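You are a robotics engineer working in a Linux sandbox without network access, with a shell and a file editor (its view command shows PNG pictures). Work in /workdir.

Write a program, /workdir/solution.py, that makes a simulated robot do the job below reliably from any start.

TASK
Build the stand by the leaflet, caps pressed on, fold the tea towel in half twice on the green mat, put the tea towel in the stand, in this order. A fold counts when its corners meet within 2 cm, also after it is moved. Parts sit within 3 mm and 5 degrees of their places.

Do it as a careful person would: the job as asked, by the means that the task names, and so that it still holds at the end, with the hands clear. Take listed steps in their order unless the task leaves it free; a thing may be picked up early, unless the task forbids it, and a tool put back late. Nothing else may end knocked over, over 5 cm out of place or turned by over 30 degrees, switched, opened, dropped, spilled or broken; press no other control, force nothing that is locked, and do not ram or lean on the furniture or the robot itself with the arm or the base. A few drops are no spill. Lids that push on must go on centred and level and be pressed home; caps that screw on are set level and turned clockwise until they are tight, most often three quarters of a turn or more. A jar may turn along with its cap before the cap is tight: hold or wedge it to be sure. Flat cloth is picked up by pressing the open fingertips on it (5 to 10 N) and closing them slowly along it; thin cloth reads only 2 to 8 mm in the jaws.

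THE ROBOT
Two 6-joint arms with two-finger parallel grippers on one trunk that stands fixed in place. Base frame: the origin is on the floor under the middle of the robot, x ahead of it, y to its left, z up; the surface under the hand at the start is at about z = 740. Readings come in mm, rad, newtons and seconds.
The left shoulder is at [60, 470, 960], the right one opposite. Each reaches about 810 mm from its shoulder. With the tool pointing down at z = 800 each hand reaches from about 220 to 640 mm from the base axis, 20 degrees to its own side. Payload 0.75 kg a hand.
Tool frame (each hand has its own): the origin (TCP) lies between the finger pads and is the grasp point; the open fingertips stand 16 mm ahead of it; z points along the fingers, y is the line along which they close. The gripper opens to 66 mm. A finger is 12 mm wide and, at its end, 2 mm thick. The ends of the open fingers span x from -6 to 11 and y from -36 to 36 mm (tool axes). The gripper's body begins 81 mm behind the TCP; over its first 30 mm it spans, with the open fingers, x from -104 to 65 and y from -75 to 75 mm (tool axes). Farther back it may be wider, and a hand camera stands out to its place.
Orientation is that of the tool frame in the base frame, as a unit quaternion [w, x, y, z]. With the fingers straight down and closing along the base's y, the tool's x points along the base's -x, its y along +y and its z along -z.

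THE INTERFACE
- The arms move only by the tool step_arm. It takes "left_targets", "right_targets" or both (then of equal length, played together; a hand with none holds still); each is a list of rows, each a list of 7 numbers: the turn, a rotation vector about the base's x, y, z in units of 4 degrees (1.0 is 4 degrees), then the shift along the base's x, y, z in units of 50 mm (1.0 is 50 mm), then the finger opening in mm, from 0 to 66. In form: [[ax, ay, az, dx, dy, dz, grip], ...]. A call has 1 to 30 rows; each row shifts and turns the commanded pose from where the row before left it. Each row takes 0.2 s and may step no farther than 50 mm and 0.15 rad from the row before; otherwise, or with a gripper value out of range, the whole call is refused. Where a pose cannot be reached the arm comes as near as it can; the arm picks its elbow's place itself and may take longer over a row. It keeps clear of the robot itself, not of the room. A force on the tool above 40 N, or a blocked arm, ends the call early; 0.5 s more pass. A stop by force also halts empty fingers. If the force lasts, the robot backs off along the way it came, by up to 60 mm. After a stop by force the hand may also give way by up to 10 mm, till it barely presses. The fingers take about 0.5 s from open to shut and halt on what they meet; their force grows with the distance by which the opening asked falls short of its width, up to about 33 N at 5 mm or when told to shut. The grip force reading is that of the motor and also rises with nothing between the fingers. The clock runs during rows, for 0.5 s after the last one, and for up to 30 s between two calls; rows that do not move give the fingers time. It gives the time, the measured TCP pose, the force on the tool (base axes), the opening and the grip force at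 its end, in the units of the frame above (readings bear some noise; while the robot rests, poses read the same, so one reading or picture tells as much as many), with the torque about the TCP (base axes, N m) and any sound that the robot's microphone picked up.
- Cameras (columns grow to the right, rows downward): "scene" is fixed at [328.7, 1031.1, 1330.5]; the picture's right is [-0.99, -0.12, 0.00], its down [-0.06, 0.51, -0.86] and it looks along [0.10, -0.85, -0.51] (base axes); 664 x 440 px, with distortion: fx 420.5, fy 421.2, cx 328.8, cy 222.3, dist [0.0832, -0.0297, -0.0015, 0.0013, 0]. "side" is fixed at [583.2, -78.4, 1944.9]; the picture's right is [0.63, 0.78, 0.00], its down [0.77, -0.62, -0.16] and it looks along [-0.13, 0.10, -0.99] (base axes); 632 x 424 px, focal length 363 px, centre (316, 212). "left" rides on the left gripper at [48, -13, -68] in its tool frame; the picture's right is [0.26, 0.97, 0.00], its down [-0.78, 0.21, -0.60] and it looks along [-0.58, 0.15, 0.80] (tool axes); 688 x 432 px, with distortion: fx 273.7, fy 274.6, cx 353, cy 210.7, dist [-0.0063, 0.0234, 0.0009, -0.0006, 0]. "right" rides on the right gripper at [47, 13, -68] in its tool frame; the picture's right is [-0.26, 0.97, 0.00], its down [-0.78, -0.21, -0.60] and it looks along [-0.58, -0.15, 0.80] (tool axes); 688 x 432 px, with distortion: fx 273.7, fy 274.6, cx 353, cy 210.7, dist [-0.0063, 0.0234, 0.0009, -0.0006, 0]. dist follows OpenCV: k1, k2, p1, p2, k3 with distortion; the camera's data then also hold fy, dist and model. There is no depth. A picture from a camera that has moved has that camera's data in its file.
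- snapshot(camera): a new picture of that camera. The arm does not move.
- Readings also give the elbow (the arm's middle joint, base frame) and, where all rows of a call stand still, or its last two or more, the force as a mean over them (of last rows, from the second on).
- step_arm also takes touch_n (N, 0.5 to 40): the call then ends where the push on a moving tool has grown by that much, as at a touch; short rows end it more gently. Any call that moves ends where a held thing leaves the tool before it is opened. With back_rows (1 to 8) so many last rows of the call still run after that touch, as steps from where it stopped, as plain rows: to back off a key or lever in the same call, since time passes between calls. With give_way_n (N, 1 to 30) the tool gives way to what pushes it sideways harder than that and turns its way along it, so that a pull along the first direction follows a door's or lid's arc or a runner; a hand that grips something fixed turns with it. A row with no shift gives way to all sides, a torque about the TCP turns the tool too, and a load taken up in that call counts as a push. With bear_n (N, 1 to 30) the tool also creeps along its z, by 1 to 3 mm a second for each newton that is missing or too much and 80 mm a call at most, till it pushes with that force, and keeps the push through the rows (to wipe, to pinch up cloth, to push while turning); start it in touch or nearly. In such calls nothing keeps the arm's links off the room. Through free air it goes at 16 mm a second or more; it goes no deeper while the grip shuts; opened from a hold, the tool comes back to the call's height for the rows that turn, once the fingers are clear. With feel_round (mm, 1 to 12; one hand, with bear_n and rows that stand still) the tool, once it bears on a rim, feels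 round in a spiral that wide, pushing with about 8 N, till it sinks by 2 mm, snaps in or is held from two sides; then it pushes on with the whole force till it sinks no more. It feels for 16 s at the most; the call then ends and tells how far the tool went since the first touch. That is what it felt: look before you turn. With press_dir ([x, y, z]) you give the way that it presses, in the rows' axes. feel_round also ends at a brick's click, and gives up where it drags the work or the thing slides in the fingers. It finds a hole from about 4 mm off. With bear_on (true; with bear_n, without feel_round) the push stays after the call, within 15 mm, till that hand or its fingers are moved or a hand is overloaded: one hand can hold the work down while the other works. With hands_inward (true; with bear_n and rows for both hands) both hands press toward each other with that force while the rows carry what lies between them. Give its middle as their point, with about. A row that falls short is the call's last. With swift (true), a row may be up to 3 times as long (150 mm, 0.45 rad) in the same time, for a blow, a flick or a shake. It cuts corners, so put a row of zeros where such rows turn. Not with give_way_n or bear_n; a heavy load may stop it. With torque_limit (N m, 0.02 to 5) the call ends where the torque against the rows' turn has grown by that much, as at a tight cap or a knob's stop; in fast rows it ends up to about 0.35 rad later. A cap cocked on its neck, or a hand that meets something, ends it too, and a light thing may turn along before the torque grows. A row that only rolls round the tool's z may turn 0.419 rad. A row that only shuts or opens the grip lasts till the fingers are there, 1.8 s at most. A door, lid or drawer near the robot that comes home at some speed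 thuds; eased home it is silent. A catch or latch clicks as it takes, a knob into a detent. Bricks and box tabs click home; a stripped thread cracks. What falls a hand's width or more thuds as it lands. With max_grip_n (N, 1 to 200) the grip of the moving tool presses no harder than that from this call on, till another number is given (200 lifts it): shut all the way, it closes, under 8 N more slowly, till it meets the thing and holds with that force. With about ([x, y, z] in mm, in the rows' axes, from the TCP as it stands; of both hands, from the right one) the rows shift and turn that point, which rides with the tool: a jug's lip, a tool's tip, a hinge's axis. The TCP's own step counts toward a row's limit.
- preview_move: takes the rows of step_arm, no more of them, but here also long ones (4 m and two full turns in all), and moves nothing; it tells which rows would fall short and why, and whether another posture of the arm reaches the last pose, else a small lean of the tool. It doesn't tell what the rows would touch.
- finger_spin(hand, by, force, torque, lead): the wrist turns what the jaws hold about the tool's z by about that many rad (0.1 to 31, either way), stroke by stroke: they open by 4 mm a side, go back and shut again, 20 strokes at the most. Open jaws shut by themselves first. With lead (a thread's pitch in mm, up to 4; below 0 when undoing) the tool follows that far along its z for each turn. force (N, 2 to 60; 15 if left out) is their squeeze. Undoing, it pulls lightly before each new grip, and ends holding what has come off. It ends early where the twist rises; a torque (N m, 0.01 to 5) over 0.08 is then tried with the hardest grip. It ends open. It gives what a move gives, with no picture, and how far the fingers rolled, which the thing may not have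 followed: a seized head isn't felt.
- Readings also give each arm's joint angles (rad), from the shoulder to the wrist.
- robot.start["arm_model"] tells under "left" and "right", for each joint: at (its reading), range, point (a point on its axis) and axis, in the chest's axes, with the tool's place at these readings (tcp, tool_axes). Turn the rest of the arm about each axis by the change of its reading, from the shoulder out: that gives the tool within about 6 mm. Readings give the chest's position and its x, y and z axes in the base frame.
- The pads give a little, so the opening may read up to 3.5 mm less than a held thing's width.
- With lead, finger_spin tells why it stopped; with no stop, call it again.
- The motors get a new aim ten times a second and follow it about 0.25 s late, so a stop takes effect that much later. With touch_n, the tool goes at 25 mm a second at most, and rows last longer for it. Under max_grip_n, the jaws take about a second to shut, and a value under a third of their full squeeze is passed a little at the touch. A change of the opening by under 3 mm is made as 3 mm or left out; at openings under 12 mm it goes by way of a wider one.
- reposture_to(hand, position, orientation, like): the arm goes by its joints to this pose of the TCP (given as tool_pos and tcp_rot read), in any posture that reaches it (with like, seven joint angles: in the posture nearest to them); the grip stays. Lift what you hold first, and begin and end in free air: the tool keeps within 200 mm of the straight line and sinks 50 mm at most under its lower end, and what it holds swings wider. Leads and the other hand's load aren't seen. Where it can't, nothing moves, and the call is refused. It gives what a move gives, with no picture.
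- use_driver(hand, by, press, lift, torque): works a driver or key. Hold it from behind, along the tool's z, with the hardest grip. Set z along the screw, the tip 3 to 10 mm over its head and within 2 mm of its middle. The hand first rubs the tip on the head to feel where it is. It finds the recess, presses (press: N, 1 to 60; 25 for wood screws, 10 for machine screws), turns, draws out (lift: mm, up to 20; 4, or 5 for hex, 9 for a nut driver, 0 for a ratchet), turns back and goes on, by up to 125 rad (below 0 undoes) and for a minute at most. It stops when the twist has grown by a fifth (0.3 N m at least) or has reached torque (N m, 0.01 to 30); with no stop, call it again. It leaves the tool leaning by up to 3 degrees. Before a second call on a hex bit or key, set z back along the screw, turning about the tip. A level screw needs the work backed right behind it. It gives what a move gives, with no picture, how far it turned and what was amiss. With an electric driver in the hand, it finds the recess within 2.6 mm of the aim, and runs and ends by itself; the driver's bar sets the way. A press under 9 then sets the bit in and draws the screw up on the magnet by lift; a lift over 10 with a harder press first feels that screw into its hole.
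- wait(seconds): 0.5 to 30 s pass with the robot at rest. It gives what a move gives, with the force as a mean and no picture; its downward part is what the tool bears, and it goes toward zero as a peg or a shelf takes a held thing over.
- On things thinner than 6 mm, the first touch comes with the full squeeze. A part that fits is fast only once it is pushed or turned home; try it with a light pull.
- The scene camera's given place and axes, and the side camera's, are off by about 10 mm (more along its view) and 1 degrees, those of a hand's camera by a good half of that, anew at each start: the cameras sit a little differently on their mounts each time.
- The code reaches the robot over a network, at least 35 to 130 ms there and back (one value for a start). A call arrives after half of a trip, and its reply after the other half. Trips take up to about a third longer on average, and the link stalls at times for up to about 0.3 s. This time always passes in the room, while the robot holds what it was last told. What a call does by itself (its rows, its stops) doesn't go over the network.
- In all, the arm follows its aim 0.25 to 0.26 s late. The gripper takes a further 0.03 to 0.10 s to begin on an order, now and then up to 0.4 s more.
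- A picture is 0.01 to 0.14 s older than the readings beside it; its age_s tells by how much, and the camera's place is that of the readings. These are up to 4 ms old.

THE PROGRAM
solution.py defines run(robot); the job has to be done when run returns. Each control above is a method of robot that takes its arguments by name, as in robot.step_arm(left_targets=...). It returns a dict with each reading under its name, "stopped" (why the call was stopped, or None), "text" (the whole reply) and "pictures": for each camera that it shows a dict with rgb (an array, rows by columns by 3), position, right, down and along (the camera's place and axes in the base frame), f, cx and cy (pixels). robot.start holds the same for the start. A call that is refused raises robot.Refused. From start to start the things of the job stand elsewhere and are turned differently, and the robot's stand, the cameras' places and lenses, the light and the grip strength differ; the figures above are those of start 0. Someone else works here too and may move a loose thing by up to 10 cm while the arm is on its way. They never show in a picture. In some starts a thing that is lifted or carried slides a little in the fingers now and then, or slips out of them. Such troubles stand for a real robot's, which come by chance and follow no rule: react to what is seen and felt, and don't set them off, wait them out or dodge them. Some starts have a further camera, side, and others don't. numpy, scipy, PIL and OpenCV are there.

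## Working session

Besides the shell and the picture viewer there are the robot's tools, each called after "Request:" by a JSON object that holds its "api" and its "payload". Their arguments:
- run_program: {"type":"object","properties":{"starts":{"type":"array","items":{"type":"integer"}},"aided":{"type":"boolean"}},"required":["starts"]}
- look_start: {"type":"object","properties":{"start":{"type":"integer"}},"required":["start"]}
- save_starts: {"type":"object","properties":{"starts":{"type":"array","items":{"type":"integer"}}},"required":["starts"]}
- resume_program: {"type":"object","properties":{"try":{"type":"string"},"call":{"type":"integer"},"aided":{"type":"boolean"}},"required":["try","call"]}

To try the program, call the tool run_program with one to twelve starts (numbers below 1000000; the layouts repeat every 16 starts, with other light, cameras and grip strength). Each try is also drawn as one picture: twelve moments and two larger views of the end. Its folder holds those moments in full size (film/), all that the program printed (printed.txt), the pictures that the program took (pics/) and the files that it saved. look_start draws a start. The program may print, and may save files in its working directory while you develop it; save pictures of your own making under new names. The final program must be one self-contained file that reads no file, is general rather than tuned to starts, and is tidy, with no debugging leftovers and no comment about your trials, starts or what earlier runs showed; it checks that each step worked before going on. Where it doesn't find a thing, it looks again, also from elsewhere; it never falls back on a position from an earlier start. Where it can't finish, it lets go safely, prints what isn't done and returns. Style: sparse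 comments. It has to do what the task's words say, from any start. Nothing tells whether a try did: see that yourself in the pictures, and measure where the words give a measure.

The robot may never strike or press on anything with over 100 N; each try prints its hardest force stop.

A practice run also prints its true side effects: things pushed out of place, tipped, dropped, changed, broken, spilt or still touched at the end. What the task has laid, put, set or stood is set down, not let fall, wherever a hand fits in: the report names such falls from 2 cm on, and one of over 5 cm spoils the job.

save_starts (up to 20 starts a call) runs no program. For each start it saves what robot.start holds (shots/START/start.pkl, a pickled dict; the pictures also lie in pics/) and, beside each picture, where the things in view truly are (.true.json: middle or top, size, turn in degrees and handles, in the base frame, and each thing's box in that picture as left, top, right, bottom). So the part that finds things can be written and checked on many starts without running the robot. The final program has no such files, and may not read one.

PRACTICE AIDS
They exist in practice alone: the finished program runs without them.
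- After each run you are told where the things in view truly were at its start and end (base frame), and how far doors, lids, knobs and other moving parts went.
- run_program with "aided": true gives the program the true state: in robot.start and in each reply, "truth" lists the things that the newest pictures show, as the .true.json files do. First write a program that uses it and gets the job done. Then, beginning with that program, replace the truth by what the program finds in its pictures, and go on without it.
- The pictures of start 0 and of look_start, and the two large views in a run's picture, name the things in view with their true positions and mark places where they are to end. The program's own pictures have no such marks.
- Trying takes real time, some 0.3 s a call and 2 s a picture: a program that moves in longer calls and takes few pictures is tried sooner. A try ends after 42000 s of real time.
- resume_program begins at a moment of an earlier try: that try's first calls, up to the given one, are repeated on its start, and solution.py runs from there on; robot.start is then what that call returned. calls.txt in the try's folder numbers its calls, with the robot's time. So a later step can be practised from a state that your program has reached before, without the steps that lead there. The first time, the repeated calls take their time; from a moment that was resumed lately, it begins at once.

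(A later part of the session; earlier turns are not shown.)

View /workdir/runs/159_start325/film.png

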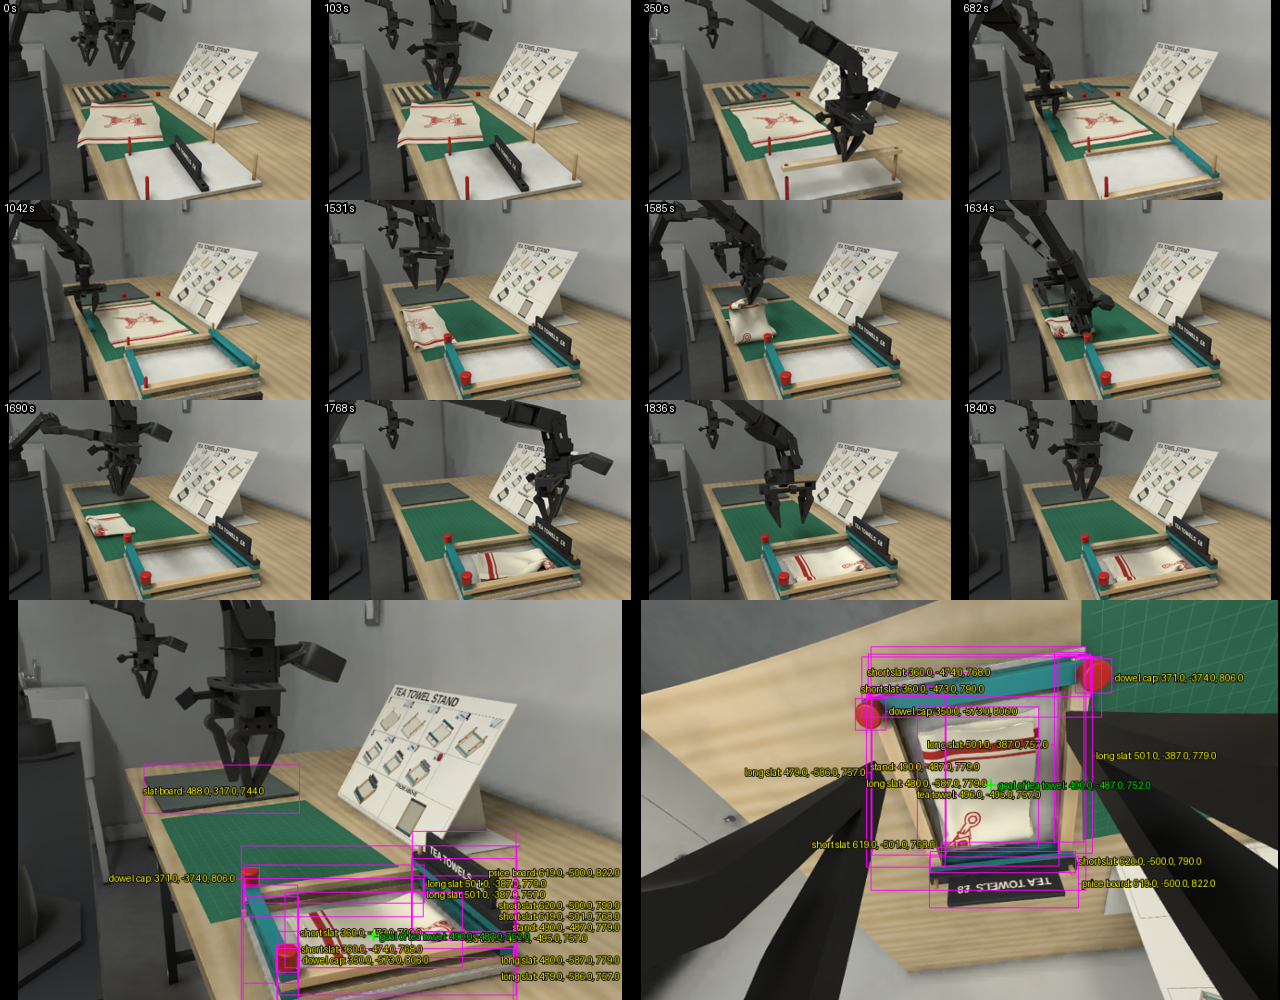

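```bash
cd /workdir/dev; cat > t149.py <<'E'
# in-stand OPEN sequence: short, ledge, corner in the stand frame | true s4,e4,z4, worst
from lib import *
for r in sys.argv[1:]:
  for d in sorted(glob.glob(f'/workdir/runs/{r}_*')):
    L=open(d+'/log.txt',errors='ignore').read().split('\n')
    c=[l for l in L if l.startswith('CHECKPOINT putting')]
    if not c or d.endswith('158_start338'): continue
    st=pickle.load(open(d+'/state_%s.pkl'%c[0].split(' t ')[0].split()[-1],'rb')); out=d[-3:]
    for i,l in enumerate(L):
        if l.startswith('OPEN right') and L[i+1].startswith('PEEK'):
            t=l.split(']')[1].split(); xy=np.array(l.split('[')[1].split(']')[0].split(),float); c=np.array(eval(L[i+1].split()[3]),float)
            corner=frame([*xy,BASE+1],rz(rad(float(t[0]))))@frame([0,float(t[2]),0]); q=apply(inverse(corner),c); p=apply(inverse(st['stand']),corner[:3,3]); g=q[1]-q[0]
            out+=' [sh%.0f le%.0f @%.0f,%.0f|%.0f %.0f %.0f w%.0f]'%(float(t[-1]),float(t[-3]),p[0],p[1],*g,max(norm(a-b) for a in c for b in c))
    print(out)
E
python3 t149.py 158 159
```

```text
337 [sh14 le4 @-87,55|-3 -19 11 w22] [sh4 le2 @-97,55|1 -12 11 w16]
339 [sh14 le1 @-82,58|6 -19 12 w24] [sh6 le1 @-92,65|9 -8 9 w15]
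340 [sh20 le2 @-87,64|11 -23 11 w28] [sh14 le2 @-89,64|11 -17 11 w23] [sh8 le2 @-102,68|12 -8 11 w18]
341 [sh10 le13 @-84,62|-13 -17 14 w25] [sh26 le2 @-98,63|-3 -16 14 w21] [sh4 le2 @-88,62|-3 -11 14 w18]
342 [sh12 le14 @-88,63|-14 -16 11 w24] [sh14 le2 @-89,61|-2 -18 12 w22] [sh6 le2 @-104,62|-3 -11 11 w16]
343 [sh16 le8 @-82,66|-8 -22 14 w27] [sh10 le8 @-83,64|-8 -15 14 w22] [sh8 le8 @-98,67|-7 -13 12 w19] [sh2 le1 @-112,67|-5 -10 14 w18]
344 [sh16 le3 @-85,60|-1 -21 9 w22] [sh10 le2 @-87,59|-3 -16 10 w19] [sh4 le-0 @-97,62|-2 -12 10 w16]
345 [sh6 le1 @-81,59|2 -9 5 w18] [sh0 le0 @-87,59|4 -2 6 w18]
347 [sh22 le12 @-87,62|-8 -26 12 w30] [sh22 le2 @-87,58|1 -26 11 w28] [sh14 le1 @-90,58|-0 -19 10 w21] [sh8 le3 @-102,57|1 -14 10 w17]
348 [sh18 le18 @-82,72|-18 -22 11 w30] [sh18 le5 @-85,71|-6 -21 11 w25] [sh14 le6 @-88,71|-6 -17 11 w21] [sh6 le6 @-101,67|-5 -11 11 w17]
352 [sh8 le14 @-84,60|-2 -11 10 w20] [sh10 le1 @-84,59|13 -14 10 w21] [sh4 le1 @-89,56|12 -6 9 w16]
310 [sh18 le7 @-85,63|-7 -24 12 w28] [sh14 le7 @-89,64|-7 -19 13 w24] [sh6 le6 @-102,61|-3 -12 11 w16]
311 [sh12 le8 @-82,62|-8 -16 9 w20] [sh6 le8 @-96,66|-5 -11 8 w14]
312 [sh14 le10 @-81,63|-10 -18 8 w22] [sh6 le8 @-90,65|-8 -12 8 w17]
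315 [sh14 le2 @-87,62|-1 -17 11 w20] [sh4 le1 @-99,62|1 -10 9 w16]
316 [sh30 le5 @-80,65|-5 -34 12 w36] [sh22 le6 @-81,66|-6 -26 12 w30] [sh16 le8 @-83,66|-7 -20 12 w25] [sh16 le8 @-91,65|-7 -19 13 w24] [sh16 le8 @-98,65|-8 -19 12 w24] [sh18 le8 @-119,67|-9 -20 6 w23] [sh16 le8 @-89,65|-12 -19 6 w23] [sh12 le7 @-96,63|-11 -16 10 w22] [sh6 le6 @-108,65|-10 -9 9 w16]
321 [sh12 le18 @-80,65|-17 -18 13 w28] [sh12 le1 @-83,62|-0 -16 11 w19] [sh8 le1 @-96,62|0 -13 11 w17]
322 [sh16 le9 @-91,63|-7 -19 5 w20] [sh10 le8 @-93,62|-8 -13 5 w16] [sh6 le6 @-104,63|-4 -11 5 w13]
325 [sh12 le10 @-84,62|-10 -16 13 w23] [sh6 le8 @-95,63|-9 -11 12 w19]
329 [sh16 le12 @-89,65|-14 -20 12 w27] [sh16 le2 @-89,63|-3 -20 11 w23] [sh12 le4 @-91,63|-5 -15 10 w19] [sh8 le4 @-106,66|-4 -12 11 w17]
330 [sh14 le2 @-82,65|10 -14 8 w19] [sh6 le2 @-92,64|10 -8 10 w16]
333 [sh26 le8 @-85,66|-7 -29 11 w32] [sh20 le8 @-89,69|-6 -22 10 w25] [sh14 le7 @-90,69|-6 -20 15 w26] [sh6 le4 @-102,68|-2 -14 12 w19]
351 [sh16 le16 @-81,61|-16 -19 11 w27] [sh18 le2 @-81,62|-2 -22 12 w25] [sh14 le3 @-84,61|-4 -16 11 w20] [sh4 le3 @-90,59|-4 -7 11 w14]
```

```bash
cd /workdir/dev; python3 t103.py laid1,jogged,stowed,final 144 147 148 149 156 | awk '{n=split($0,a,"w"); if (a[n]+0>=19) print}'
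```

```text
261 |L   6  -2 R  21   6 | | |
262 |L   5  -8 R  15  -2 |s  -6   3   6 e   5  20   6 z12 w21:31 |s  -6   2   1 e  -2   4 -12 z13 w18:41 |s  -7   1   4 e  -4   8  -5 z14 w19:32
266 |L   3  -5 R  12   1 |s   3  10   4 e   0   7   3 z 9 w13:31 |s  -2  14  10 e -12  -3 -12 z10 w18:32 |s  -4  12   9 e -12   0  -4 z11 w20:32
271 |L   4  -5 R  15   2 |s   3  15   7 e   8   9  -0 z11 w18:31 |s  -6   9  -4 e  -3  -1 -16 z10 w20:43 |s -10  -2   1 e  -7   5  -9 z28 w34:32
276 |L   6  -7 R   8  -1 |s  10  19  18 e  -4  -2 -10 z 9 w22:41 |s   5  12  11 e  -6  -2 -21 z11 w26:41 |s   5  11   8 e  -7  -3 -10 z18 w22:41
277 |L   2  -3 R  14   7 |s   4  12   5 e  -2 -10 -13 z 8 w16:31 |s   2   7   8 e -11 -18 -33 z 6 w35:41 |s   2   9   9 e -10 -17 -34 z 6 w36:41
288 |L   3  -4 R  14   3 |s   3   9  -3 e   5  22  19 z 9 w23:31 |s  -1  12  -0 e  -5  11   6 z 8 w21:32 |s  -2  11  -1 e  -5  10   6 z 8 w21:32
303 |L   1  -3 R  13   5 |s  -0   4   2 e  -2  -0  -6 z10 w12:41 |s  -8  16  16 e -14  -8 -15 z 9 w25:42 |s  -8  15  15 e  -8   1  -1 z11 w26:42
305 |L   4   0 R   5   3 |s   3   7   3 e  -0  -2  -7 z11 w14:41 |s   3   5  12 e  -8 -10 -25 z12 w30:41 |s   0   0  -2 e  -5  -6 -15 z11 w19:41
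308 |L   4  -8 R   9   0 |s   2   7  -2 e  -2   9   4 z10 w12:43 |s  -5 -11 -21 e -11   7 -26 z 9 w35:43 |
314 |L   3  -5 R  15   2 |s   1   4  -3 e   8  13   6 z13 w16:31 |s  -2  -6  -4 e  -2   1 -27 z14 w31:41 |s  -3   3  12 e  -0  28  12 z12 w29:32
```

```bash
cd /workdir && cp -r src dev/src_159 && python3 - <<'E'
exec(open('dev/ed.py').read())
sub('src/h_towel.py',("[x - SCOOPED_HEM, -11, height]","[x - SCOOPED_HEM, -9, height]"),
('''"""Brings the folded towel's top layer up to the edges of those under it."""''','''"""Brings the folded towel's top layer up to the edges of those under it; returns how short its end still is."""'''),
("for allowed in (10.5, 12.5):","for allowed in (7 if stowed else 10.5, 12.5):"),
("""            raise Trouble('the corners of the towel do not meet')
""","""            raise Trouble('the corners of the towel do not meet')
        return short
"""),
('''        """The drag has shifted the layers."""
        self.tidy()
        self.even_out(self.right)
''','''        """The drag has shifted the layers, and evening them out takes the towel toward the near wall."""
        for _ in range(2):
            self.tidy()
            if self.even_out(self.right) < 6:
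                break
'''))
E
python3 dev/build.py dev/devtools.py dev/e64.py
```

```text
(no output)
```

Request:
{"api": "run_program", "payload": {"starts": [323,324,326,327,328,331,332,334,346,349,353,368], "aided": true}}

```text
start 323: the program ran to its end; ended at 1705 s after 1013 calls; force stops 0; side effects: none; picture: runs/160_start323/film.png
truly, at the start (base frame, mm): stand middle [405.0, -316.0, 779.0], turned -94.0 degrees; long slat middle [285.0, 445.0, 754.0], turned -90.0 degrees; long slat middle [328.0, 445.0, 754.0], turned -90.0 degrees; long slat middle [371.0, 445.0, 754.0], turned -90.0 degrees; long slat middle [413.0, 445.0, 754.0], turned -90.0 degrees; short slat middle [456.0, 485.0, 754.0], turned -90.0 degrees; short slat middle [499.0, 485.0, 754.0], turned -90.0 degrees; short slat middle [542.0, 485.0, 754.0], turned -90.0 degrees; short slat middle [621.0, 513.0, 751.0], turned -103.0 degrees; price board middle [405.0, -316.0, 778.0], turned -94.0 degrees; dowel cap middle [459.0, 288.0, 758.0], turned 162.0 degrees; dowel cap middle [674.0, 352.0, 749.0], turned -136.0 degrees; tea towel middle [377.0, 69.0, 740.0], its own corners [[295.0, 304.0, 760.0], [210.0, -77.0, 705.0], [453.0, -162.0, 741.0], [559.0, 224.0, 741.0]], 100% lying open; green mat top [435.0, 30.0, 740.0], turned -90.0 degrees; stand top [405.0, -316.0, 752.0], turned -94.0 degrees; slat board middle [435.0, 445.0, 744.0], turned -90.0 degrees
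truly, at the end (base frame, mm): stand middle [401.0, -319.0, 779.0], turned -92.0 degrees; long slat middle [398.0, -419.0, 757.0], turned 178.0 degrees; long slat middle [405.0, -219.0, 757.0], turned 178.0 degrees; long slat middle [397.0, -419.0, 779.0], turned 178.0 degrees; long slat middle [405.0, -218.0, 779.0], turned 178.0 degrees; short slat middle [531.0, -324.0, 768.0], turned -92.0 degrees; short slat middle [271.0, -313.0, 768.0], turned -92.0 degrees; short slat middle [531.0, -323.0, 790.0], turned -92.0 degrees; short slat middle [271.0, -314.0, 790.0], turned 88.0 degrees; price board middle [531.0, -323.0, 822.0], turned -92.0 degrees; dowel cap middle [268.0, -414.0, 806.0], turned 88.0 degrees; dowel cap middle [275.0, -214.0, 806.0], turned 168.0 degrees; tea towel middle [407.0, -326.0, 758.0], its own corners [[315.0, -253.0, 753.0], [324.0, -256.0, 763.0], [317.0, -254.0, 758.0], [320.0, -255.0, 755.0]], 25% lying open; green mat top [435.0, 30.0, 740.0], turned -90.0 degrees; stand top [401.0, -319.0, 752.0], turned -92.0 degrees; slat board middle [435.0, 445.0, 744.0], turned -90.0 degrees

start 324: the program ran to its end; ended at 1631 s after 989 calls; force stops 0; side effects: none; picture: runs/160_start324/film.png
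truly, at the start (base frame, mm): stand middle [430.0, -313.0, 779.0], turned -94.0 degrees; long slat middle [283.0, 462.0, 754.0], turned -87.0 degrees; long slat middle [326.0, 464.0, 754.0], turned -87.0 degrees; long slat middle [368.0, 467.0, 754.0], turned -87.0 degrees; long slat middle [411.0, 469.0, 754.0], turned -87.0 degrees; short slat middle [452.0, 511.0, 754.0], turned -87.0 degrees; short slat middle [494.0, 514.0, 754.0], turned -87.0 degrees; short slat middle [537.0, 516.0, 754.0], turned -87.0 degrees; short slat middle [580.0, 518.0, 754.0], turned -87.0 degrees; price board middle [430.0, -313.0, 778.0], turned -94.0 degrees; dowel cap middle [518.0, 356.0, 758.0], turned 86.0 degrees; dowel cap middle [741.0, 383.0, 749.0], turned -113.0 degrees; tea towel middle [420.0, 69.0, 741.0], its own corners [[259.0, 263.0, 741.0], [296.0, -135.0, 741.0], [572.0, -121.0, 741.0], [535.0, 279.0, 741.0]], 100% lying open; green mat top [435.0, 30.0, 740.0], turned -90.0 degrees; stand top [430.0, -313.0, 752.0], turned -94.0 degrees; slat board middle [433.0, 470.0, 744.0], turned -87.0 degrees
truly, at the end (base frame, mm): stand middle [425.0, -314.0, 779.0], turned -93.0 degrees; long slat middle [418.0, -413.0, 757.0], turned 177.0 degrees; long slat middle [431.0, -214.0, 757.0], turned 177.0 degrees; long slat middle [419.0, -414.0, 779.0], turned 177.0 degrees; long slat middle [431.0, -214.0, 779.0], turned 177.0 degrees; short slat middle [554.0, -322.0, 768.0], turned -93.0 degrees; short slat middle [296.0, -307.0, 768.0], turned -93.0 degrees; short slat middle [555.0, -323.0, 790.0], turned -93.0 degrees; short slat middle [294.0, -306.0, 790.0], turned -93.0 degrees; price board middle [554.0, -323.0, 822.0], turned -93.0 degrees; dowel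 cap middle [289.0, -406.0, 806.0], turned 1.0 degrees; dowel cap middle [301.0, -207.0, 806.0], turned -172.0 degrees; tea towel middle [428.0, -326.0, 760.0], its own corners [[343.0, -257.0, 753.0], [342.0, -251.0, 766.0], [340.0, -252.0, 757.0], [353.0, -257.0, 755.0]], 24% lying open; green mat top [435.0, 30.0, 740.0], turned -90.0 degrees; stand top [425.0, -314.0, 752.0], turned -93.0 degrees; slat board middle [433.0, 470.0, 744.0], turned -87.0 degrees

start 326: the program ran to its end; ended at 1480 s after 879 calls; force stops 0; side effects: none; picture: runs/160_start326/film.png
truly, at the start (base frame, mm): stand middle [431.0, -323.0, 779.0], turned -76.0 degrees; long slat middle [296.0, 456.0, 754.0], turned -89.0 degrees; long slat middle [339.0, 457.0, 754.0], turned -89.0 degrees; long slat middle [382.0, 378.0, 754.0], turned 90.0 degrees; long slat middle [424.0, 458.0, 754.0], turned -89.0 degrees; short slat middle [467.0, 499.0, 754.0], turned -89.0 degrees; short slat middle [513.0, 545.0, 754.0], turned 90.0 degrees; short slat middle [552.0, 500.0, 754.0], turned -89.0 degrees; short slat middle [674.0, 524.0, 745.0], turned 80.0 degrees; price board middle [431.0, -323.0, 778.0], turned -76.0 degrees; dowel cap middle [503.0, 283.0, 751.0], turned 13.0 degrees; dowel cap middle [606.0, 349.0, 758.0], turned -93.0 degrees; tea towel middle [361.0, 25.0, 740.0], its own corners [[247.0, 251.0, 741.0], [213.0, -147.0, 708.0], [467.0, -194.0, 741.0], [520.0, 204.0, 741.0]], 100% lying open; green mat top [435.0, 30.0, 740.0], turned -90.0 degrees; stand top [431.0, -323.0, 752.0], turned -76.0 degrees; slat board middle [446.0, 459.0, 744.0], turned -89.0 degrees
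truly, at the end (base frame, mm): stand middle [428.0, -324.0, 779.0], turned -76.0 degrees; long slat middle [452.0, -421.0, 757.0], turned -166.0 degrees; long slat middle [404.0, -227.0, 757.0], turned -166.0 degrees; long slat middle [452.0, -421.0, 779.0], turned 14.0 degrees; long slat middle [404.0, -226.0, 779.0], turned -166.0 degrees; short slat middle [553.0, -293.0, 768.0], turned -76.0 degrees; short slat middle [302.0, -356.0, 768.0], turned 104.0 degrees; short slat middle [554.0, -293.0, 790.0], turned -76.0 degrees; short slat middle [301.0, -356.0, 790.0], turned -76.0 degrees; price board middle [371.0, -370.0, 808.0], turned -162.0 degrees; dowel cap middle [503.0, 283.0, 751.0], turned 13.0 degrees; dowel cap middle [606.0, 349.0, 758.0], turned -93.0 degrees; tea towel middle [446.0, 48.0, 741.0], its own corners [[299.0, 252.0, 741.0], [310.0, -149.0, 741.0], [584.0, -148.0, 741.0], [573.0, 250.0, 741.0]], 100% lying open; green mat top [435.0, 30.0, 740.0], turned -90.0 degrees; stand top [428.0, -324.0, 752.0], turned -76.0 degrees; slat board middle [446.0, 459.0, 744.0], turned -89.0 degrees
solution.py:975: RuntimeWarning: Mean of empty slice.
  filled = merits[shot.cover(bar.shape.corners, pose) > 0].mean()
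  ret = ret.dtype.type(ret / rcount)
Stopped at part 9 of the stand: a price board is not where it was. Not done: part 9 of the stand, cap 1, cap 2, the first fold, the second fold, smoothing the hem, matching the corners, putting the towel in the stand, tidying it there, final.

start 327: the program ran to its end; ended at 1948 s after 1195 calls; force stops 0; side effects: none; picture: runs/160_start327/film.png
truly, at the start (base frame, mm): stand middle [449.0, -460.0, 779.0], turned -70.0 degrees; long slat middle [282.0, 308.0, 754.0], turned -89.0 degrees; long slat middle [325.0, 309.0, 754.0], turned -89.0 degrees; long slat middle [368.0, 309.0, 754.0], turned -89.0 degrees; long slat middle [411.0, 310.0, 754.0], turned -89.0 degrees; short slat middle [453.0, 350.0, 754.0], turned -89.0 degrees; short slat middle [496.0, 351.0, 754.0], turned -89.0 degrees; short slat middle [539.0, 351.0, 754.0], turned -89.0 degrees; short slat middle [745.0, 324.0, 745.0], turned -96.0 degrees; price board middle [449.0, -460.0, 778.0], turned -70.0 degrees; dowel cap middle [508.0, 181.0, 758.0], turned -2.0 degrees; dowel cap middle [688.0, 157.0, 749.0], turned 123.0 degrees; tea towel middle [411.0, -118.0, 741.0], its own corners [[320.0, 117.0, 741.0], [229.0, -273.0, 741.0], [496.0, -346.0, 741.0], [588.0, 44.0, 741.0]], 100% lying open; green mat top [435.0, -120.0, 740.0], turned -90.0 degrees; stand top [449.0, -460.0, 752.0], turned -70.0 degrees; slat board middle [432.0, 310.0, 744.0], turned -89.0 degrees
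truly, at the end (base frame, mm): stand middle [441.0, -459.0, 779.0], turned -68.0 degrees; long slat middle [479.0, -551.0, 757.0], turned -158.0 degrees; long slat middle [404.0, -366.0, 757.0], turned -158.0 degrees; long slat middle [480.0, -553.0, 779.0], turned -158.0 degrees; long slat middle [404.0, -367.0, 779.0], turned -158.0 degrees; short slat middle [563.0, -411.0, 768.0], turned 112.0 degrees; short slat middle [321.0, -508.0, 768.0], turned 112.0 degrees; short slat middle [562.0, -411.0, 790.0], turned 112.0 degrees; short slat middle [320.0, -508.0, 790.0], turned 112.0 degrees; price board middle [562.0, -411.0, 822.0], turned -68.0 degrees; dowel cap middle [359.0, -601.0, 806.0], turned -109.0 degrees; dowel cap middle [283.0, -416.0, 806.0], turned 45.0 degrees; tea towel middle [446.0, -462.0, 758.0], its own corners [[329.0, -435.0, 753.0], [341.0, -436.0, 762.0], [338.0, -432.0, 759.0], [339.0, -436.0, 755.0]], 25% lying open; green mat top [435.0, -120.0, 740.0], turned -90.0 degrees; stand top [441.0, -459.0, 752.0], turned -68.0 degrees; slat board middle [432.0, 310.0, 744.0], turned -89.0 degrees

start 328: the program ran to its end; ended at 2053 s after 1270 calls; force stops 0; side effects: none; picture: runs/160_start328/film.png
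truly, at the start (base frame, mm): stand middle [429.0, -386.0, 779.0], turned -69.0 degrees; long slat middle [285.0, 395.0, 754.0], turned -90.0 degrees; long slat middle [328.0, 395.0, 754.0], turned -90.0 degrees; long slat middle [731.0, 381.0, 745.0], turned 57.0 degrees; long slat middle [413.0, 395.0, 754.0], turned -90.0 degrees; short slat middle [456.0, 435.0, 754.0], turned -90.0 degrees; short slat middle [500.0, 463.0, 754.0], turned -95.0 degrees; short slat middle [542.0, 435.0, 754.0], turned -90.0 degrees; short slat middle [584.0, 435.0, 754.0], turned -90.0 degrees; price board middle [429.0, -386.0, 778.0], turned -69.0 degrees; dowel cap middle [480.0, 270.0, 758.0], turned -90.0 degrees; dowel cap middle [523.0, 274.0, 758.0], turned 10.0 degrees; tea towel middle [408.0, -51.0, 741.0], its own corners [[208.0, 103.0, 737.0], [332.0, -278.0, 741.0], [599.0, -202.0, 741.0], [474.0, 179.0, 741.0]], 100% lying open; green mat top [435.0, -20.0, 740.0], turned -90.0 degrees; stand top [429.0, -386.0, 752.0], turned -69.0 degrees; slat board middle [435.0, 395.0, 744.0], turned -90.0 degrees
truly, at the end (base frame, mm): stand middle [416.0, -387.0, 779.0], turned -67.0 degrees; long slat middle [455.0, -479.0, 757.0], turned -157.0 degrees; long slat middle [378.0, -294.0, 757.0], turned -157.0 degrees; long slat middle [377.0, -294.0, 779.0], turned -157.0 degrees; long slat middle [456.0, -480.0, 779.0], turned -157.0 degrees; short slat middle [537.0, -337.0, 768.0], turned -67.0 degrees; short slat middle [297.0, -437.0, 768.0], turned -67.0 degrees; short slat middle [537.0, -337.0, 790.0], turned -67.0 degrees; short slat middle [295.0, -438.0, 790.0], turned -67.0 degrees; price board middle [536.0, -337.0, 822.0], turned -67.0 degrees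; dowel cap middle [335.0, -530.0, 806.0], turned 172.0 degrees; dowel cap middle [257.0, -345.0, 806.0], turned -53.0 degrees; tea towel middle [423.0, -388.0, 758.0], its own corners [[309.0, -377.0, 753.0], [317.0, -367.0, 765.0], [310.0, -362.0, 757.0], [310.0, -368.0, 754.0]], 27% lying open; green mat top [435.0, -20.0, 740.0], turned -90.0 degrees; stand top [416.0, -387.0, 752.0], turned -67.0 degrees; slat board middle [435.0, 395.0, 744.0], turned -90.0 degrees

start 331: the program ran to its end; ended at 1729 s after 1031 calls; force stops 0; side effects: none; picture: runs/160_start331/film.png
truly, at the start (base frame, mm): stand middle [446.0, -311.0, 779.0], turned -92.0 degrees; long slat middle [307.0, 431.0, 754.0], turned -80.0 degrees; long slat middle [349.0, 439.0, 754.0], turned -80.0 degrees; long slat middle [391.0, 447.0, 754.0], turned -80.0 degrees; long slat middle [433.0, 454.0, 754.0], turned -80.0 degrees; short slat middle [468.0, 502.0, 754.0], turned -80.0 degrees; short slat middle [510.0, 509.0, 754.0], turned -80.0 degrees; short slat middle [552.0, 517.0, 754.0], turned -80.0 degrees; short slat middle [639.0, 469.0, 751.0], turned -72.0 degrees; price board middle [446.0, -311.0, 778.0], turned -92.0 degrees; dowel cap middle [578.0, 361.0, 758.0], turned 63.0 degrees; dowel cap middle [614.0, 301.0, 749.0], turned -111.0 degrees; tea towel middle [456.0, 2.0, 741.0], its own corners [[274.0, 176.0, 741.0], [357.0, -210.0, 762.0], [628.0, -169.0, 741.0], [547.0, 223.0, 741.0]], 100% lying open; green mat top [435.0, 30.0, 740.0], turned -90.0 degrees; stand top [446.0, -311.0, 752.0], turned -92.0 degrees
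truly, at the end (base frame, mm): stand middle [436.0, -309.0, 779.0], turned -90.0 degrees; long slat middle [436.0, -408.0, 757.0], turned 180.0 degrees; long slat middle [437.0, -209.0, 757.0], turned -180.0 degrees; long slat middle [436.0, -408.0, 779.0], turned 180.0 degrees; long slat middle [436.0, -208.0, 779.0], turned 180.0 degrees; short slat middle [565.0, -309.0, 768.0], turned -90.0 degrees; short slat middle [305.0, -308.0, 768.0], turned -90.0 degrees; short slat middle [566.0, -309.0, 790.0], turned -90.0 degrees; short slat middle [305.0, -308.0, 790.0], turned -90.0 degrees; price board middle [566.0, -310.0, 822.0], turned -90.0 degrees; dowel cap middle [306.0, -209.0, 806.0], turned 6.0 degrees; dowel cap middle [305.0, -409.0, 806.0], turned 165.0 degrees; tea towel middle [442.0, -317.0, 758.0], its own corners [[347.0, -248.0, 753.0], [359.0, -249.0, 769.0], [348.0, -249.0, 758.0], [354.0, -249.0, 755.0]], 26% lying open; green mat top [435.0, 30.0, 740.0], turned -90.0 degrees; stand top [436.0, -309.0, 752.0], turned -90.0 degrees; slat board middle [455.0, 458.0, 744.0], turned -80.0 degrees

start 332: the program ran to its end; ended at 2144 s after 1318 calls; force stops 17, the hardest at 49 N; side effects: none; picture: runs/160_start332/film.png
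truly, at the start (base frame, mm): stand middle [481.0, -457.0, 779.0], turned -79.0 degrees; long slat middle [315.0, 302.0, 745.0], turned 96.0 degrees; long slat middle [391.0, 348.0, 754.0], turned -82.0 degrees; long slat middle [434.0, 354.0, 754.0], turned -82.0 degrees; long slat middle [476.0, 360.0, 754.0], turned -82.0 degrees; short slat middle [513.0, 406.0, 754.0], turned -82.0 degrees; short slat middle [555.0, 412.0, 754.0], turned -82.0 degrees; short slat middle [597.0, 418.0, 754.0], turned -82.0 degrees; short slat middle [680.0, 393.0, 751.0], turned -69.0 degrees; price board middle [481.0, -457.0, 778.0], turned -79.0 degrees; dowel cap middle [575.0, 238.0, 758.0], turned -51.0 degrees; dowel cap middle [651.0, 239.0, 758.0], turned 46.0 degrees; tea towel middle [481.0, -37.0, 741.0], its own corners [[408.0, 201.0, 757.0], [288.0, -178.0, 741.0], [550.0, -270.0, 741.0], [668.0, 112.0, 741.0]], 100% lying open; green mat top [485.0, -70.0, 740.0], turned -90.0 degrees; stand top [481.0, -457.0, 752.0], turned -79.0 degrees; slat board middle [497.0, 364.0, 744.0], turned -82.0 degrees
truly, at the end (base frame, mm): stand middle [453.0, -436.0, 779.0], turned -69.0 degrees; long slat middle [489.0, -529.0, 757.0], turned 21.0 degrees; long slat middle [417.0, -343.0, 757.0], turned -159.0 degrees; long slat middle [489.0, -530.0, 779.0], turned -159.0 degrees; long slat middle [418.0, -248.0, 764.0], turned 158.0 degrees; short slat middle [332.0, -483.0, 785.0], turned -69.0 degrees; short slat middle [332.0, -483.0, 768.0], turned -69.0 degrees; short slat middle [574.0, -389.0, 792.0], turned -69.0 degrees; short slat middle [575.0, -389.0, 768.0], turned -69.0 degrees; price board middle [574.0, -390.0, 824.0], turned -69.0 degrees; dowel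 cap middle [368.0, -576.0, 806.0], turned -155.0 degrees; dowel cap middle [295.0, -390.0, 806.0], turned -31.0 degrees; tea towel middle [380.0, -48.0, 744.0], its own corners [[407.0, 166.0, 741.0], [467.0, -229.0, 741.0], [476.0, -236.0, 743.0], [419.0, 154.0, 742.0]], 52% lying open; green mat top [485.0, -70.0, 740.0], turned -90.0 degrees; stand top [453.0, -436.0, 752.0], turned -69.0 degrees; slat board middle [497.0, 364.0, 744.0], turned -82.0 degrees
Stopped at the second fold: a move was stopped: stopped in row 6 (right hand): the force on the tool passed its limit at 44 N (the readings are from after the stop); the commanded pose is now the measured one. Not done: the second fold, smoothing the hem, matching the corners, putting the towel in the stand, tidying it there, final.

start 334: the program ran to its end; ended at 1977 s after 1199 calls; force stops 0; side effects: none; picture: runs/160_start334/film.png
truly, at the start (base frame, mm): stand middle [426.0, -362.0, 779.0], turned -79.0 degrees; long slat middle [308.0, 405.0, 755.0], turned -89.0 degrees; long slat middle [351.0, 406.0, 754.0], turned -90.0 degrees; long slat middle [394.0, 351.0, 754.0], turned -89.0 degrees; long slat middle [436.0, 406.0, 754.0], turned -90.0 degrees; short slat middle [479.0, 447.0, 754.0], turned -90.0 degrees; short slat middle [521.0, 447.0, 754.0], turned -90.0 degrees; short slat middle [564.0, 448.0, 754.0], turned -90.0 degrees; short slat middle [603.0, 493.0, 754.0], turned -91.0 degrees; price board middle [426.0, -362.0, 778.0], turned -79.0 degrees; dowel cap middle [503.0, 300.0, 758.0], turned 128.0 degrees; dowel cap middle [581.0, 303.0, 758.0], turned -156.0 degrees; tea towel middle [418.0, 38.0, 741.0], its own corners [[313.0, 266.0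, 750.0], [246.0, -128.0, 741.0], [517.0, -184.0, 741.0], [583.0, 211.0, 741.0]], 100% lying open; green mat top [435.0, -20.0, 740.0], turned -90.0 degrees; stand top [426.0, -362.0, 752.0], turned -79.0 degrees; slat board middle [458.0, 407.0, 744.0], turned -90.0 degrees
truly, at the end (base frame, mm): stand middle [404.0, -360.0, 779.0], turned -76.0 degrees; long slat middle [428.0, -457.0, 757.0], turned -166.0 degrees; long slat middle [381.0, -263.0, 757.0], turned -166.0 degrees; long slat middle [427.0, -458.0, 779.0], turned -166.0 degrees; long slat middle [381.0, -262.0, 779.0], turned -166.0 degrees; short slat middle [531.0, -329.0, 768.0], turned -76.0 degrees; short slat middle [278.0, -391.0, 768.0], turned -76.0 degrees; short slat middle [531.0, -330.0, 790.0], turned -76.0 degrees; short slat middle [277.0, -391.0, 790.0], turned -76.0 degrees; price board middle [531.0, -330.0, 822.0], turned -76.0 degrees; dowel cap middle [301.0, -488.0, 806.0], turned 32.0 degrees; dowel cap middle [254.0, -294.0, 806.0], turned 147.0 degrees; tea towel middle [412.0, -363.0, 758.0], its own corners [[298.0, -324.0, 753.0], [309.0, -326.0, 764.0], [304.0, -330.0, 758.0], [304.0, -326.0, 755.0]], 26% lying open; green mat top [435.0, -20.0, 740.0], turned -90.0 degrees; stand top [404.0, -360.0, 752.0], turned -76.0 degrees; slat board middle [458.0, 407.0, 744.0], turned -90.0 degrees

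start 346: the program ran to its end; ended at 2168 s after 1284 calls; force stops 0; side effects: none; picture: runs/160_start346/film.png
truly, at the start (base frame, mm): stand middle [441.0, -409.0, 779.0], turned -89.0 degrees; long slat middle [285.0, 395.0, 754.0], turned -90.0 degrees; long slat middle [328.0, 395.0, 754.0], turned -90.0 degrees; long slat middle [370.0, 395.0, 754.0], turned -90.0 degrees; long slat middle [413.0, 395.0, 754.0], turned -90.0 degrees; short slat middle [456.0, 435.0, 754.0], turned -90.0 degrees; short slat middle [499.0, 435.0, 754.0], turned -90.0 degrees; short slat middle [630.0, 238.0, 753.0], turned -7.0 degrees; short slat middle [728.0, 476.0, 745.0], turned -80.0 degrees; price board middle [441.0, -409.0, 778.0], turned -89.0 degrees; dowel cap middle [480.0, 270.0, 758.0], turned -90.0 degrees; dowel cap middle [655.0, 334.0, 749.0], turned 128.0 degrees; tea towel middle [415.0, -22.0, 741.0], its own corners [[251.0, 170.0, 741.0], [294.0, -228.0, 741.0], [570.0, -210.0, 741.0], [527.0, 190.0, 741.0]], 100% lying open; green mat top [435.0, -20.0, 740.0], turned -90.0 degrees; stand top [441.0, -409.0, 752.0], turned -89.0 degrees; stand leaflet middle [725.0, -42.0, 873.0], turned -87.0 degrees
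truly, at the end (base frame, mm): stand middle [438.0, -408.0, 779.0], turned -88.0 degrees; long slat middle [441.0, -507.0, 757.0], turned -178.0 degrees; long slat middle [434.0, -308.0, 757.0], turned -179.0 degrees; long slat middle [441.0, -508.0, 779.0], turned -178.0 degrees; long slat middle [436.0, -308.0, 779.0], turned -179.0 degrees; short slat middle [567.0, -404.0, 768.0], turned -88.0 degrees; short slat middle [308.0, -411.0, 768.0], turned -88.0 degrees; short slat middle [568.0, -405.0, 790.0], turned -88.0 degrees; short slat middle [307.0, -412.0, 790.0], turned -88.0 degrees; price board middle [567.0, -404.0, 822.0], turned -88.0 degrees; dowel cap middle [310.0, -512.0, 806.0], turned 171.0 degrees; dowel cap middle [305.0, -312.0, 806.0], turned 58.0 degrees; tea towel middle [444.0, -416.0, 758.0], its own corners [[350.0, -344.0, 753.0], [361.0, -348.0, 764.0], [353.0, -346.0, 758.0], [354.0, -345.0, 755.0]], 26% lying open; green mat top [435.0, -20.0, 740.0], turned -90.0 degrees; stand top [438.0, -408.0, 752.0], turned -88.0 degrees; slat board middle [435.0, 395.0, 744.0], turned -90.0 degrees

start 349: the program ran to its end; ended at 1762 s after 1104 calls; force stops 0; side effects: none; picture: runs/160_start349/film.png
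truly, at the start (base frame, mm): stand middle [410.0, -343.0, 779.0], turned -89.0 degrees; long slat middle [281.0, 477.0, 754.0], turned -93.0 degrees; long slat middle [324.0, 475.0, 754.0], turned -93.0 degrees; long slat middle [367.0, 472.0, 754.0], turned -93.0 degrees; long slat middle [409.0, 470.0, 754.0], turned -93.0 degrees; short slat middle [746.0, 437.0, 745.0], turned 68.0 degrees; short slat middle [497.0, 506.0, 754.0], turned -93.0 degrees; short slat middle [539.0, 504.0, 754.0], turned -93.0 degrees; short slat middle [582.0, 502.0, 754.0], turned -93.0 degrees; price board middle [410.0, -343.0, 778.0], turned -89.0 degrees; dowel cap middle [452.0, 323.0, 758.0], turned -36.0 degrees; dowel cap middle [568.0, 324.0, 758.0], turned 119.0 degrees; tea towel middle [412.0, -16.0, 741.0], its own corners [[233.0, 162.0, 741.0], [308.0, -231.0, 742.0], [582.0, -190.0, 741.0], [507.0, 205.0, 741.0]], 100% lying open; green mat top [435.0, 30.0, 740.0], turned -90.0 degrees; stand top [410.0, -343.0, 752.0], turned -89.0 degrees
truly, at the end (base frame, mm): stand middle [396.0, -341.0, 779.0], turned -87.0 degrees; long slat middle [402.0, -440.0, 757.0], turned -177.0 degrees; long slat middle [391.0, -240.0, 757.0], turned -177.0 degrees; long slat middle [402.0, -440.0, 779.0], turned -177.0 degrees; long slat middle [391.0, -241.0, 779.0], turned -177.0 degrees; short slat middle [265.0, -347.0, 790.0], turned -87.0 degrees; short slat middle [526.0, -334.0, 768.0], turned -87.0 degrees; short slat middle [267.0, -348.0, 768.0], turned -87.0 degrees; short slat middle [526.0, -333.0, 790.0], turned -87.0 degrees; price board middle [526.0, -334.0, 822.0], turned -87.0 degrees; dowel cap middle [271.0, -448.0, 806.0], turned -122.0 degrees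; dowel cap middle [260.0, -248.0, 806.0], turned 67.0 degrees; tea towel middle [400.0, -345.0, 758.0], its own corners [[297.0, -288.0, 753.0], [306.0, -285.0, 765.0], [304.0, -284.0, 758.0], [304.0, -298.0, 755.0]], 25% lying open; green mat top [435.0, 30.0, 740.0], turned -90.0 degrees; stand top [396.0, -341.0, 752.0], turned -87.0 degrees; slat board middle [431.0, 469.0, 744.0], turned -93.0 degrees

start 353: the program ran to its end; ended at 2484 s after 1389 calls; force stops 0; side effects: none; picture: runs/160_start353/film.png
truly, at the start (base frame, mm): stand middle [416.0, -447.0, 779.0], turned -88.0 degrees; long slat middle [296.0, 313.0, 755.0], turned -88.0 degrees; long slat middle [339.0, 314.0, 755.0], turned -88.0 degrees; long slat middle [381.0, 316.0, 755.0], turned -88.0 degrees; long slat middle [424.0, 317.0, 755.0], turned -88.0 degrees; short slat middle [466.0, 358.0, 755.0], turned -88.0 degrees; short slat middle [746.0, 321.0, 745.0], turned 77.0 degrees; short slat middle [554.0, 219.0, 755.0], turned -89.0 degrees; short slat middle [638.0, 433.0, 745.0], turned -80.0 degrees; price board middle [416.0, -447.0, 778.0], turned -88.0 degrees; dowel cap middle [470.0, 206.0, 759.0], turned -132.0 degrees; dowel cap middle [596.0, 245.0, 759.0], turned -10.0 degrees; tea towel middle [420.0, -58.0, 741.0], its own corners [[224.0, 101.0, 741.0], [339.0, -283.0, 741.0], [607.0, -213.0, 741.0], [492.0, 171.0, 740.0]], 100% lying open; green mat top [435.0, -70.0, 740.0], turned -90.0 degrees; stand top [416.0, -447.0, 752.0], turned -88.0 degrees; slat board middle [446.0, 317.0, 745.0], turned -88.0 degrees
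truly, at the end (base frame, mm): stand middle [404.0, -447.0, 779.0], turned -87.0 degrees; long slat middle [408.0, -546.0, 757.0], turned -177.0 degrees; long slat middle [400.0, -346.0, 757.0], turned -178.0 degrees; long slat middle [409.0, -546.0, 779.0], turned -177.0 degrees; long slat middle [400.0, -346.0, 779.0], turned -177.0 degrees; short slat middle [533.0, -441.0, 768.0], turned -88.0 degrees; short slat middle [273.0, -452.0, 790.0], turned 93.0 degrees; short slat middle [273.0, -452.0, 768.0], turned -88.0 degrees; short slat middle [535.0, -441.0, 790.0], turned -87.0 degrees; price board middle [534.0, -440.0, 822.0], turned -87.0 degrees; dowel cap middle [278.0, -552.0, 806.0], turned 126.0 degrees; dowel cap middle [270.0, -352.0, 806.0], turned -74.0 degrees; tea towel middle [408.0, -449.0, 757.0], its own corners [[304.0, -386.0, 753.0], [315.0, -391.0, 760.0], [311.0, -387.0, 756.0], [310.0, -393.0, 755.0]], 27% lying open; green mat top [435.0, -70.0, 740.0], turned -90.0 degrees; stand top [404.0, -447.0, 752.0], turned -87.0 degrees; slat board middle [445.0, 316.0, 744.0], turned -89.0 degrees

start 368: the program ran to its end; ended at 1914 s after 1186 calls; force stops 0; side effects: none; picture: runs/160_start368/film.png
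truly, at the start (base frame, mm): stand middle [499.0, -344.0, 779.0], turned -98.0 degrees; long slat middle [328.0, 432.0, 754.0], turned -87.0 degrees; long slat middle [371.0, 435.0, 754.0], turned -87.0 degrees; long slat middle [414.0, 437.0, 754.0], turned -87.0 degrees; long slat middle [457.0, 440.0, 754.0], turned -87.0 degrees; short slat middle [497.0, 482.0, 754.0], turned -87.0 degrees; short slat middle [540.0, 484.0, 754.0], turned -87.0 degrees; short slat middle [583.0, 486.0, 754.0], turned -87.0 degrees; short slat middle [628.0, 520.0, 754.0], turned 86.0 degrees; price board middle [499.0, -344.0, 778.0], turned -98.0 degrees; dowel cap middle [514.0, 295.0, 758.0], turned -160.0 degrees; dowel cap middle [628.0, 310.0, 758.0], turned -46.0 degrees; tea towel middle [433.0, 32.0, 741.0], its own corners [[327.0, 261.0, 741.0], [262.0, -134.0, 733.0], [532.0, -190.0, 741.0], [599.0, 205.0, 741.0]], 100% lying open; green mat top [485.0, 30.0, 740.0], turned -90.0 degrees; stand top [499.0, -344.0, 752.0], turned -98.0 degrees
truly, at the end (base frame, mm): stand middle [491.0, -344.0, 779.0], turned -97.0 degrees; long slat middle [479.0, -442.0, 757.0], turned 173.0 degrees; long slat middle [502.0, -245.0, 757.0], turned 173.0 degrees; long slat middle [479.0, -444.0, 779.0], turned 173.0 degrees; long slat middle [504.0, -245.0, 779.0], turned 173.0 degrees; short slat middle [620.0, -361.0, 768.0], turned -97.0 degrees; short slat middle [362.0, -329.0, 768.0], turned -97.0 degrees; short slat middle [620.0, -360.0, 790.0], turned -97.0 degrees; short slat middle [361.0, -328.0, 790.0], turned 83.0 degrees; price board middle [621.0, -360.0, 822.0], turned -97.0 degrees; dowel cap middle [374.0, -229.0, 806.0], turned 149.0 degrees; dowel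 cap middle [350.0, -427.0, 806.0], turned -129.0 degrees; tea towel middle [498.0, -352.0, 758.0], its own corners [[409.0, -277.0, 753.0], [420.0, -278.0, 763.0], [415.0, -276.0, 757.0], [417.0, -274.0, 755.0]], 26% lying open; green mat top [485.0, 30.0, 740.0], turned -90.0 degrees; stand top [491.0, -344.0, 752.0], turned -97.0 degrees; slat board middle [478.0, 441.0, 744.0], turned -87.0 degrees
```

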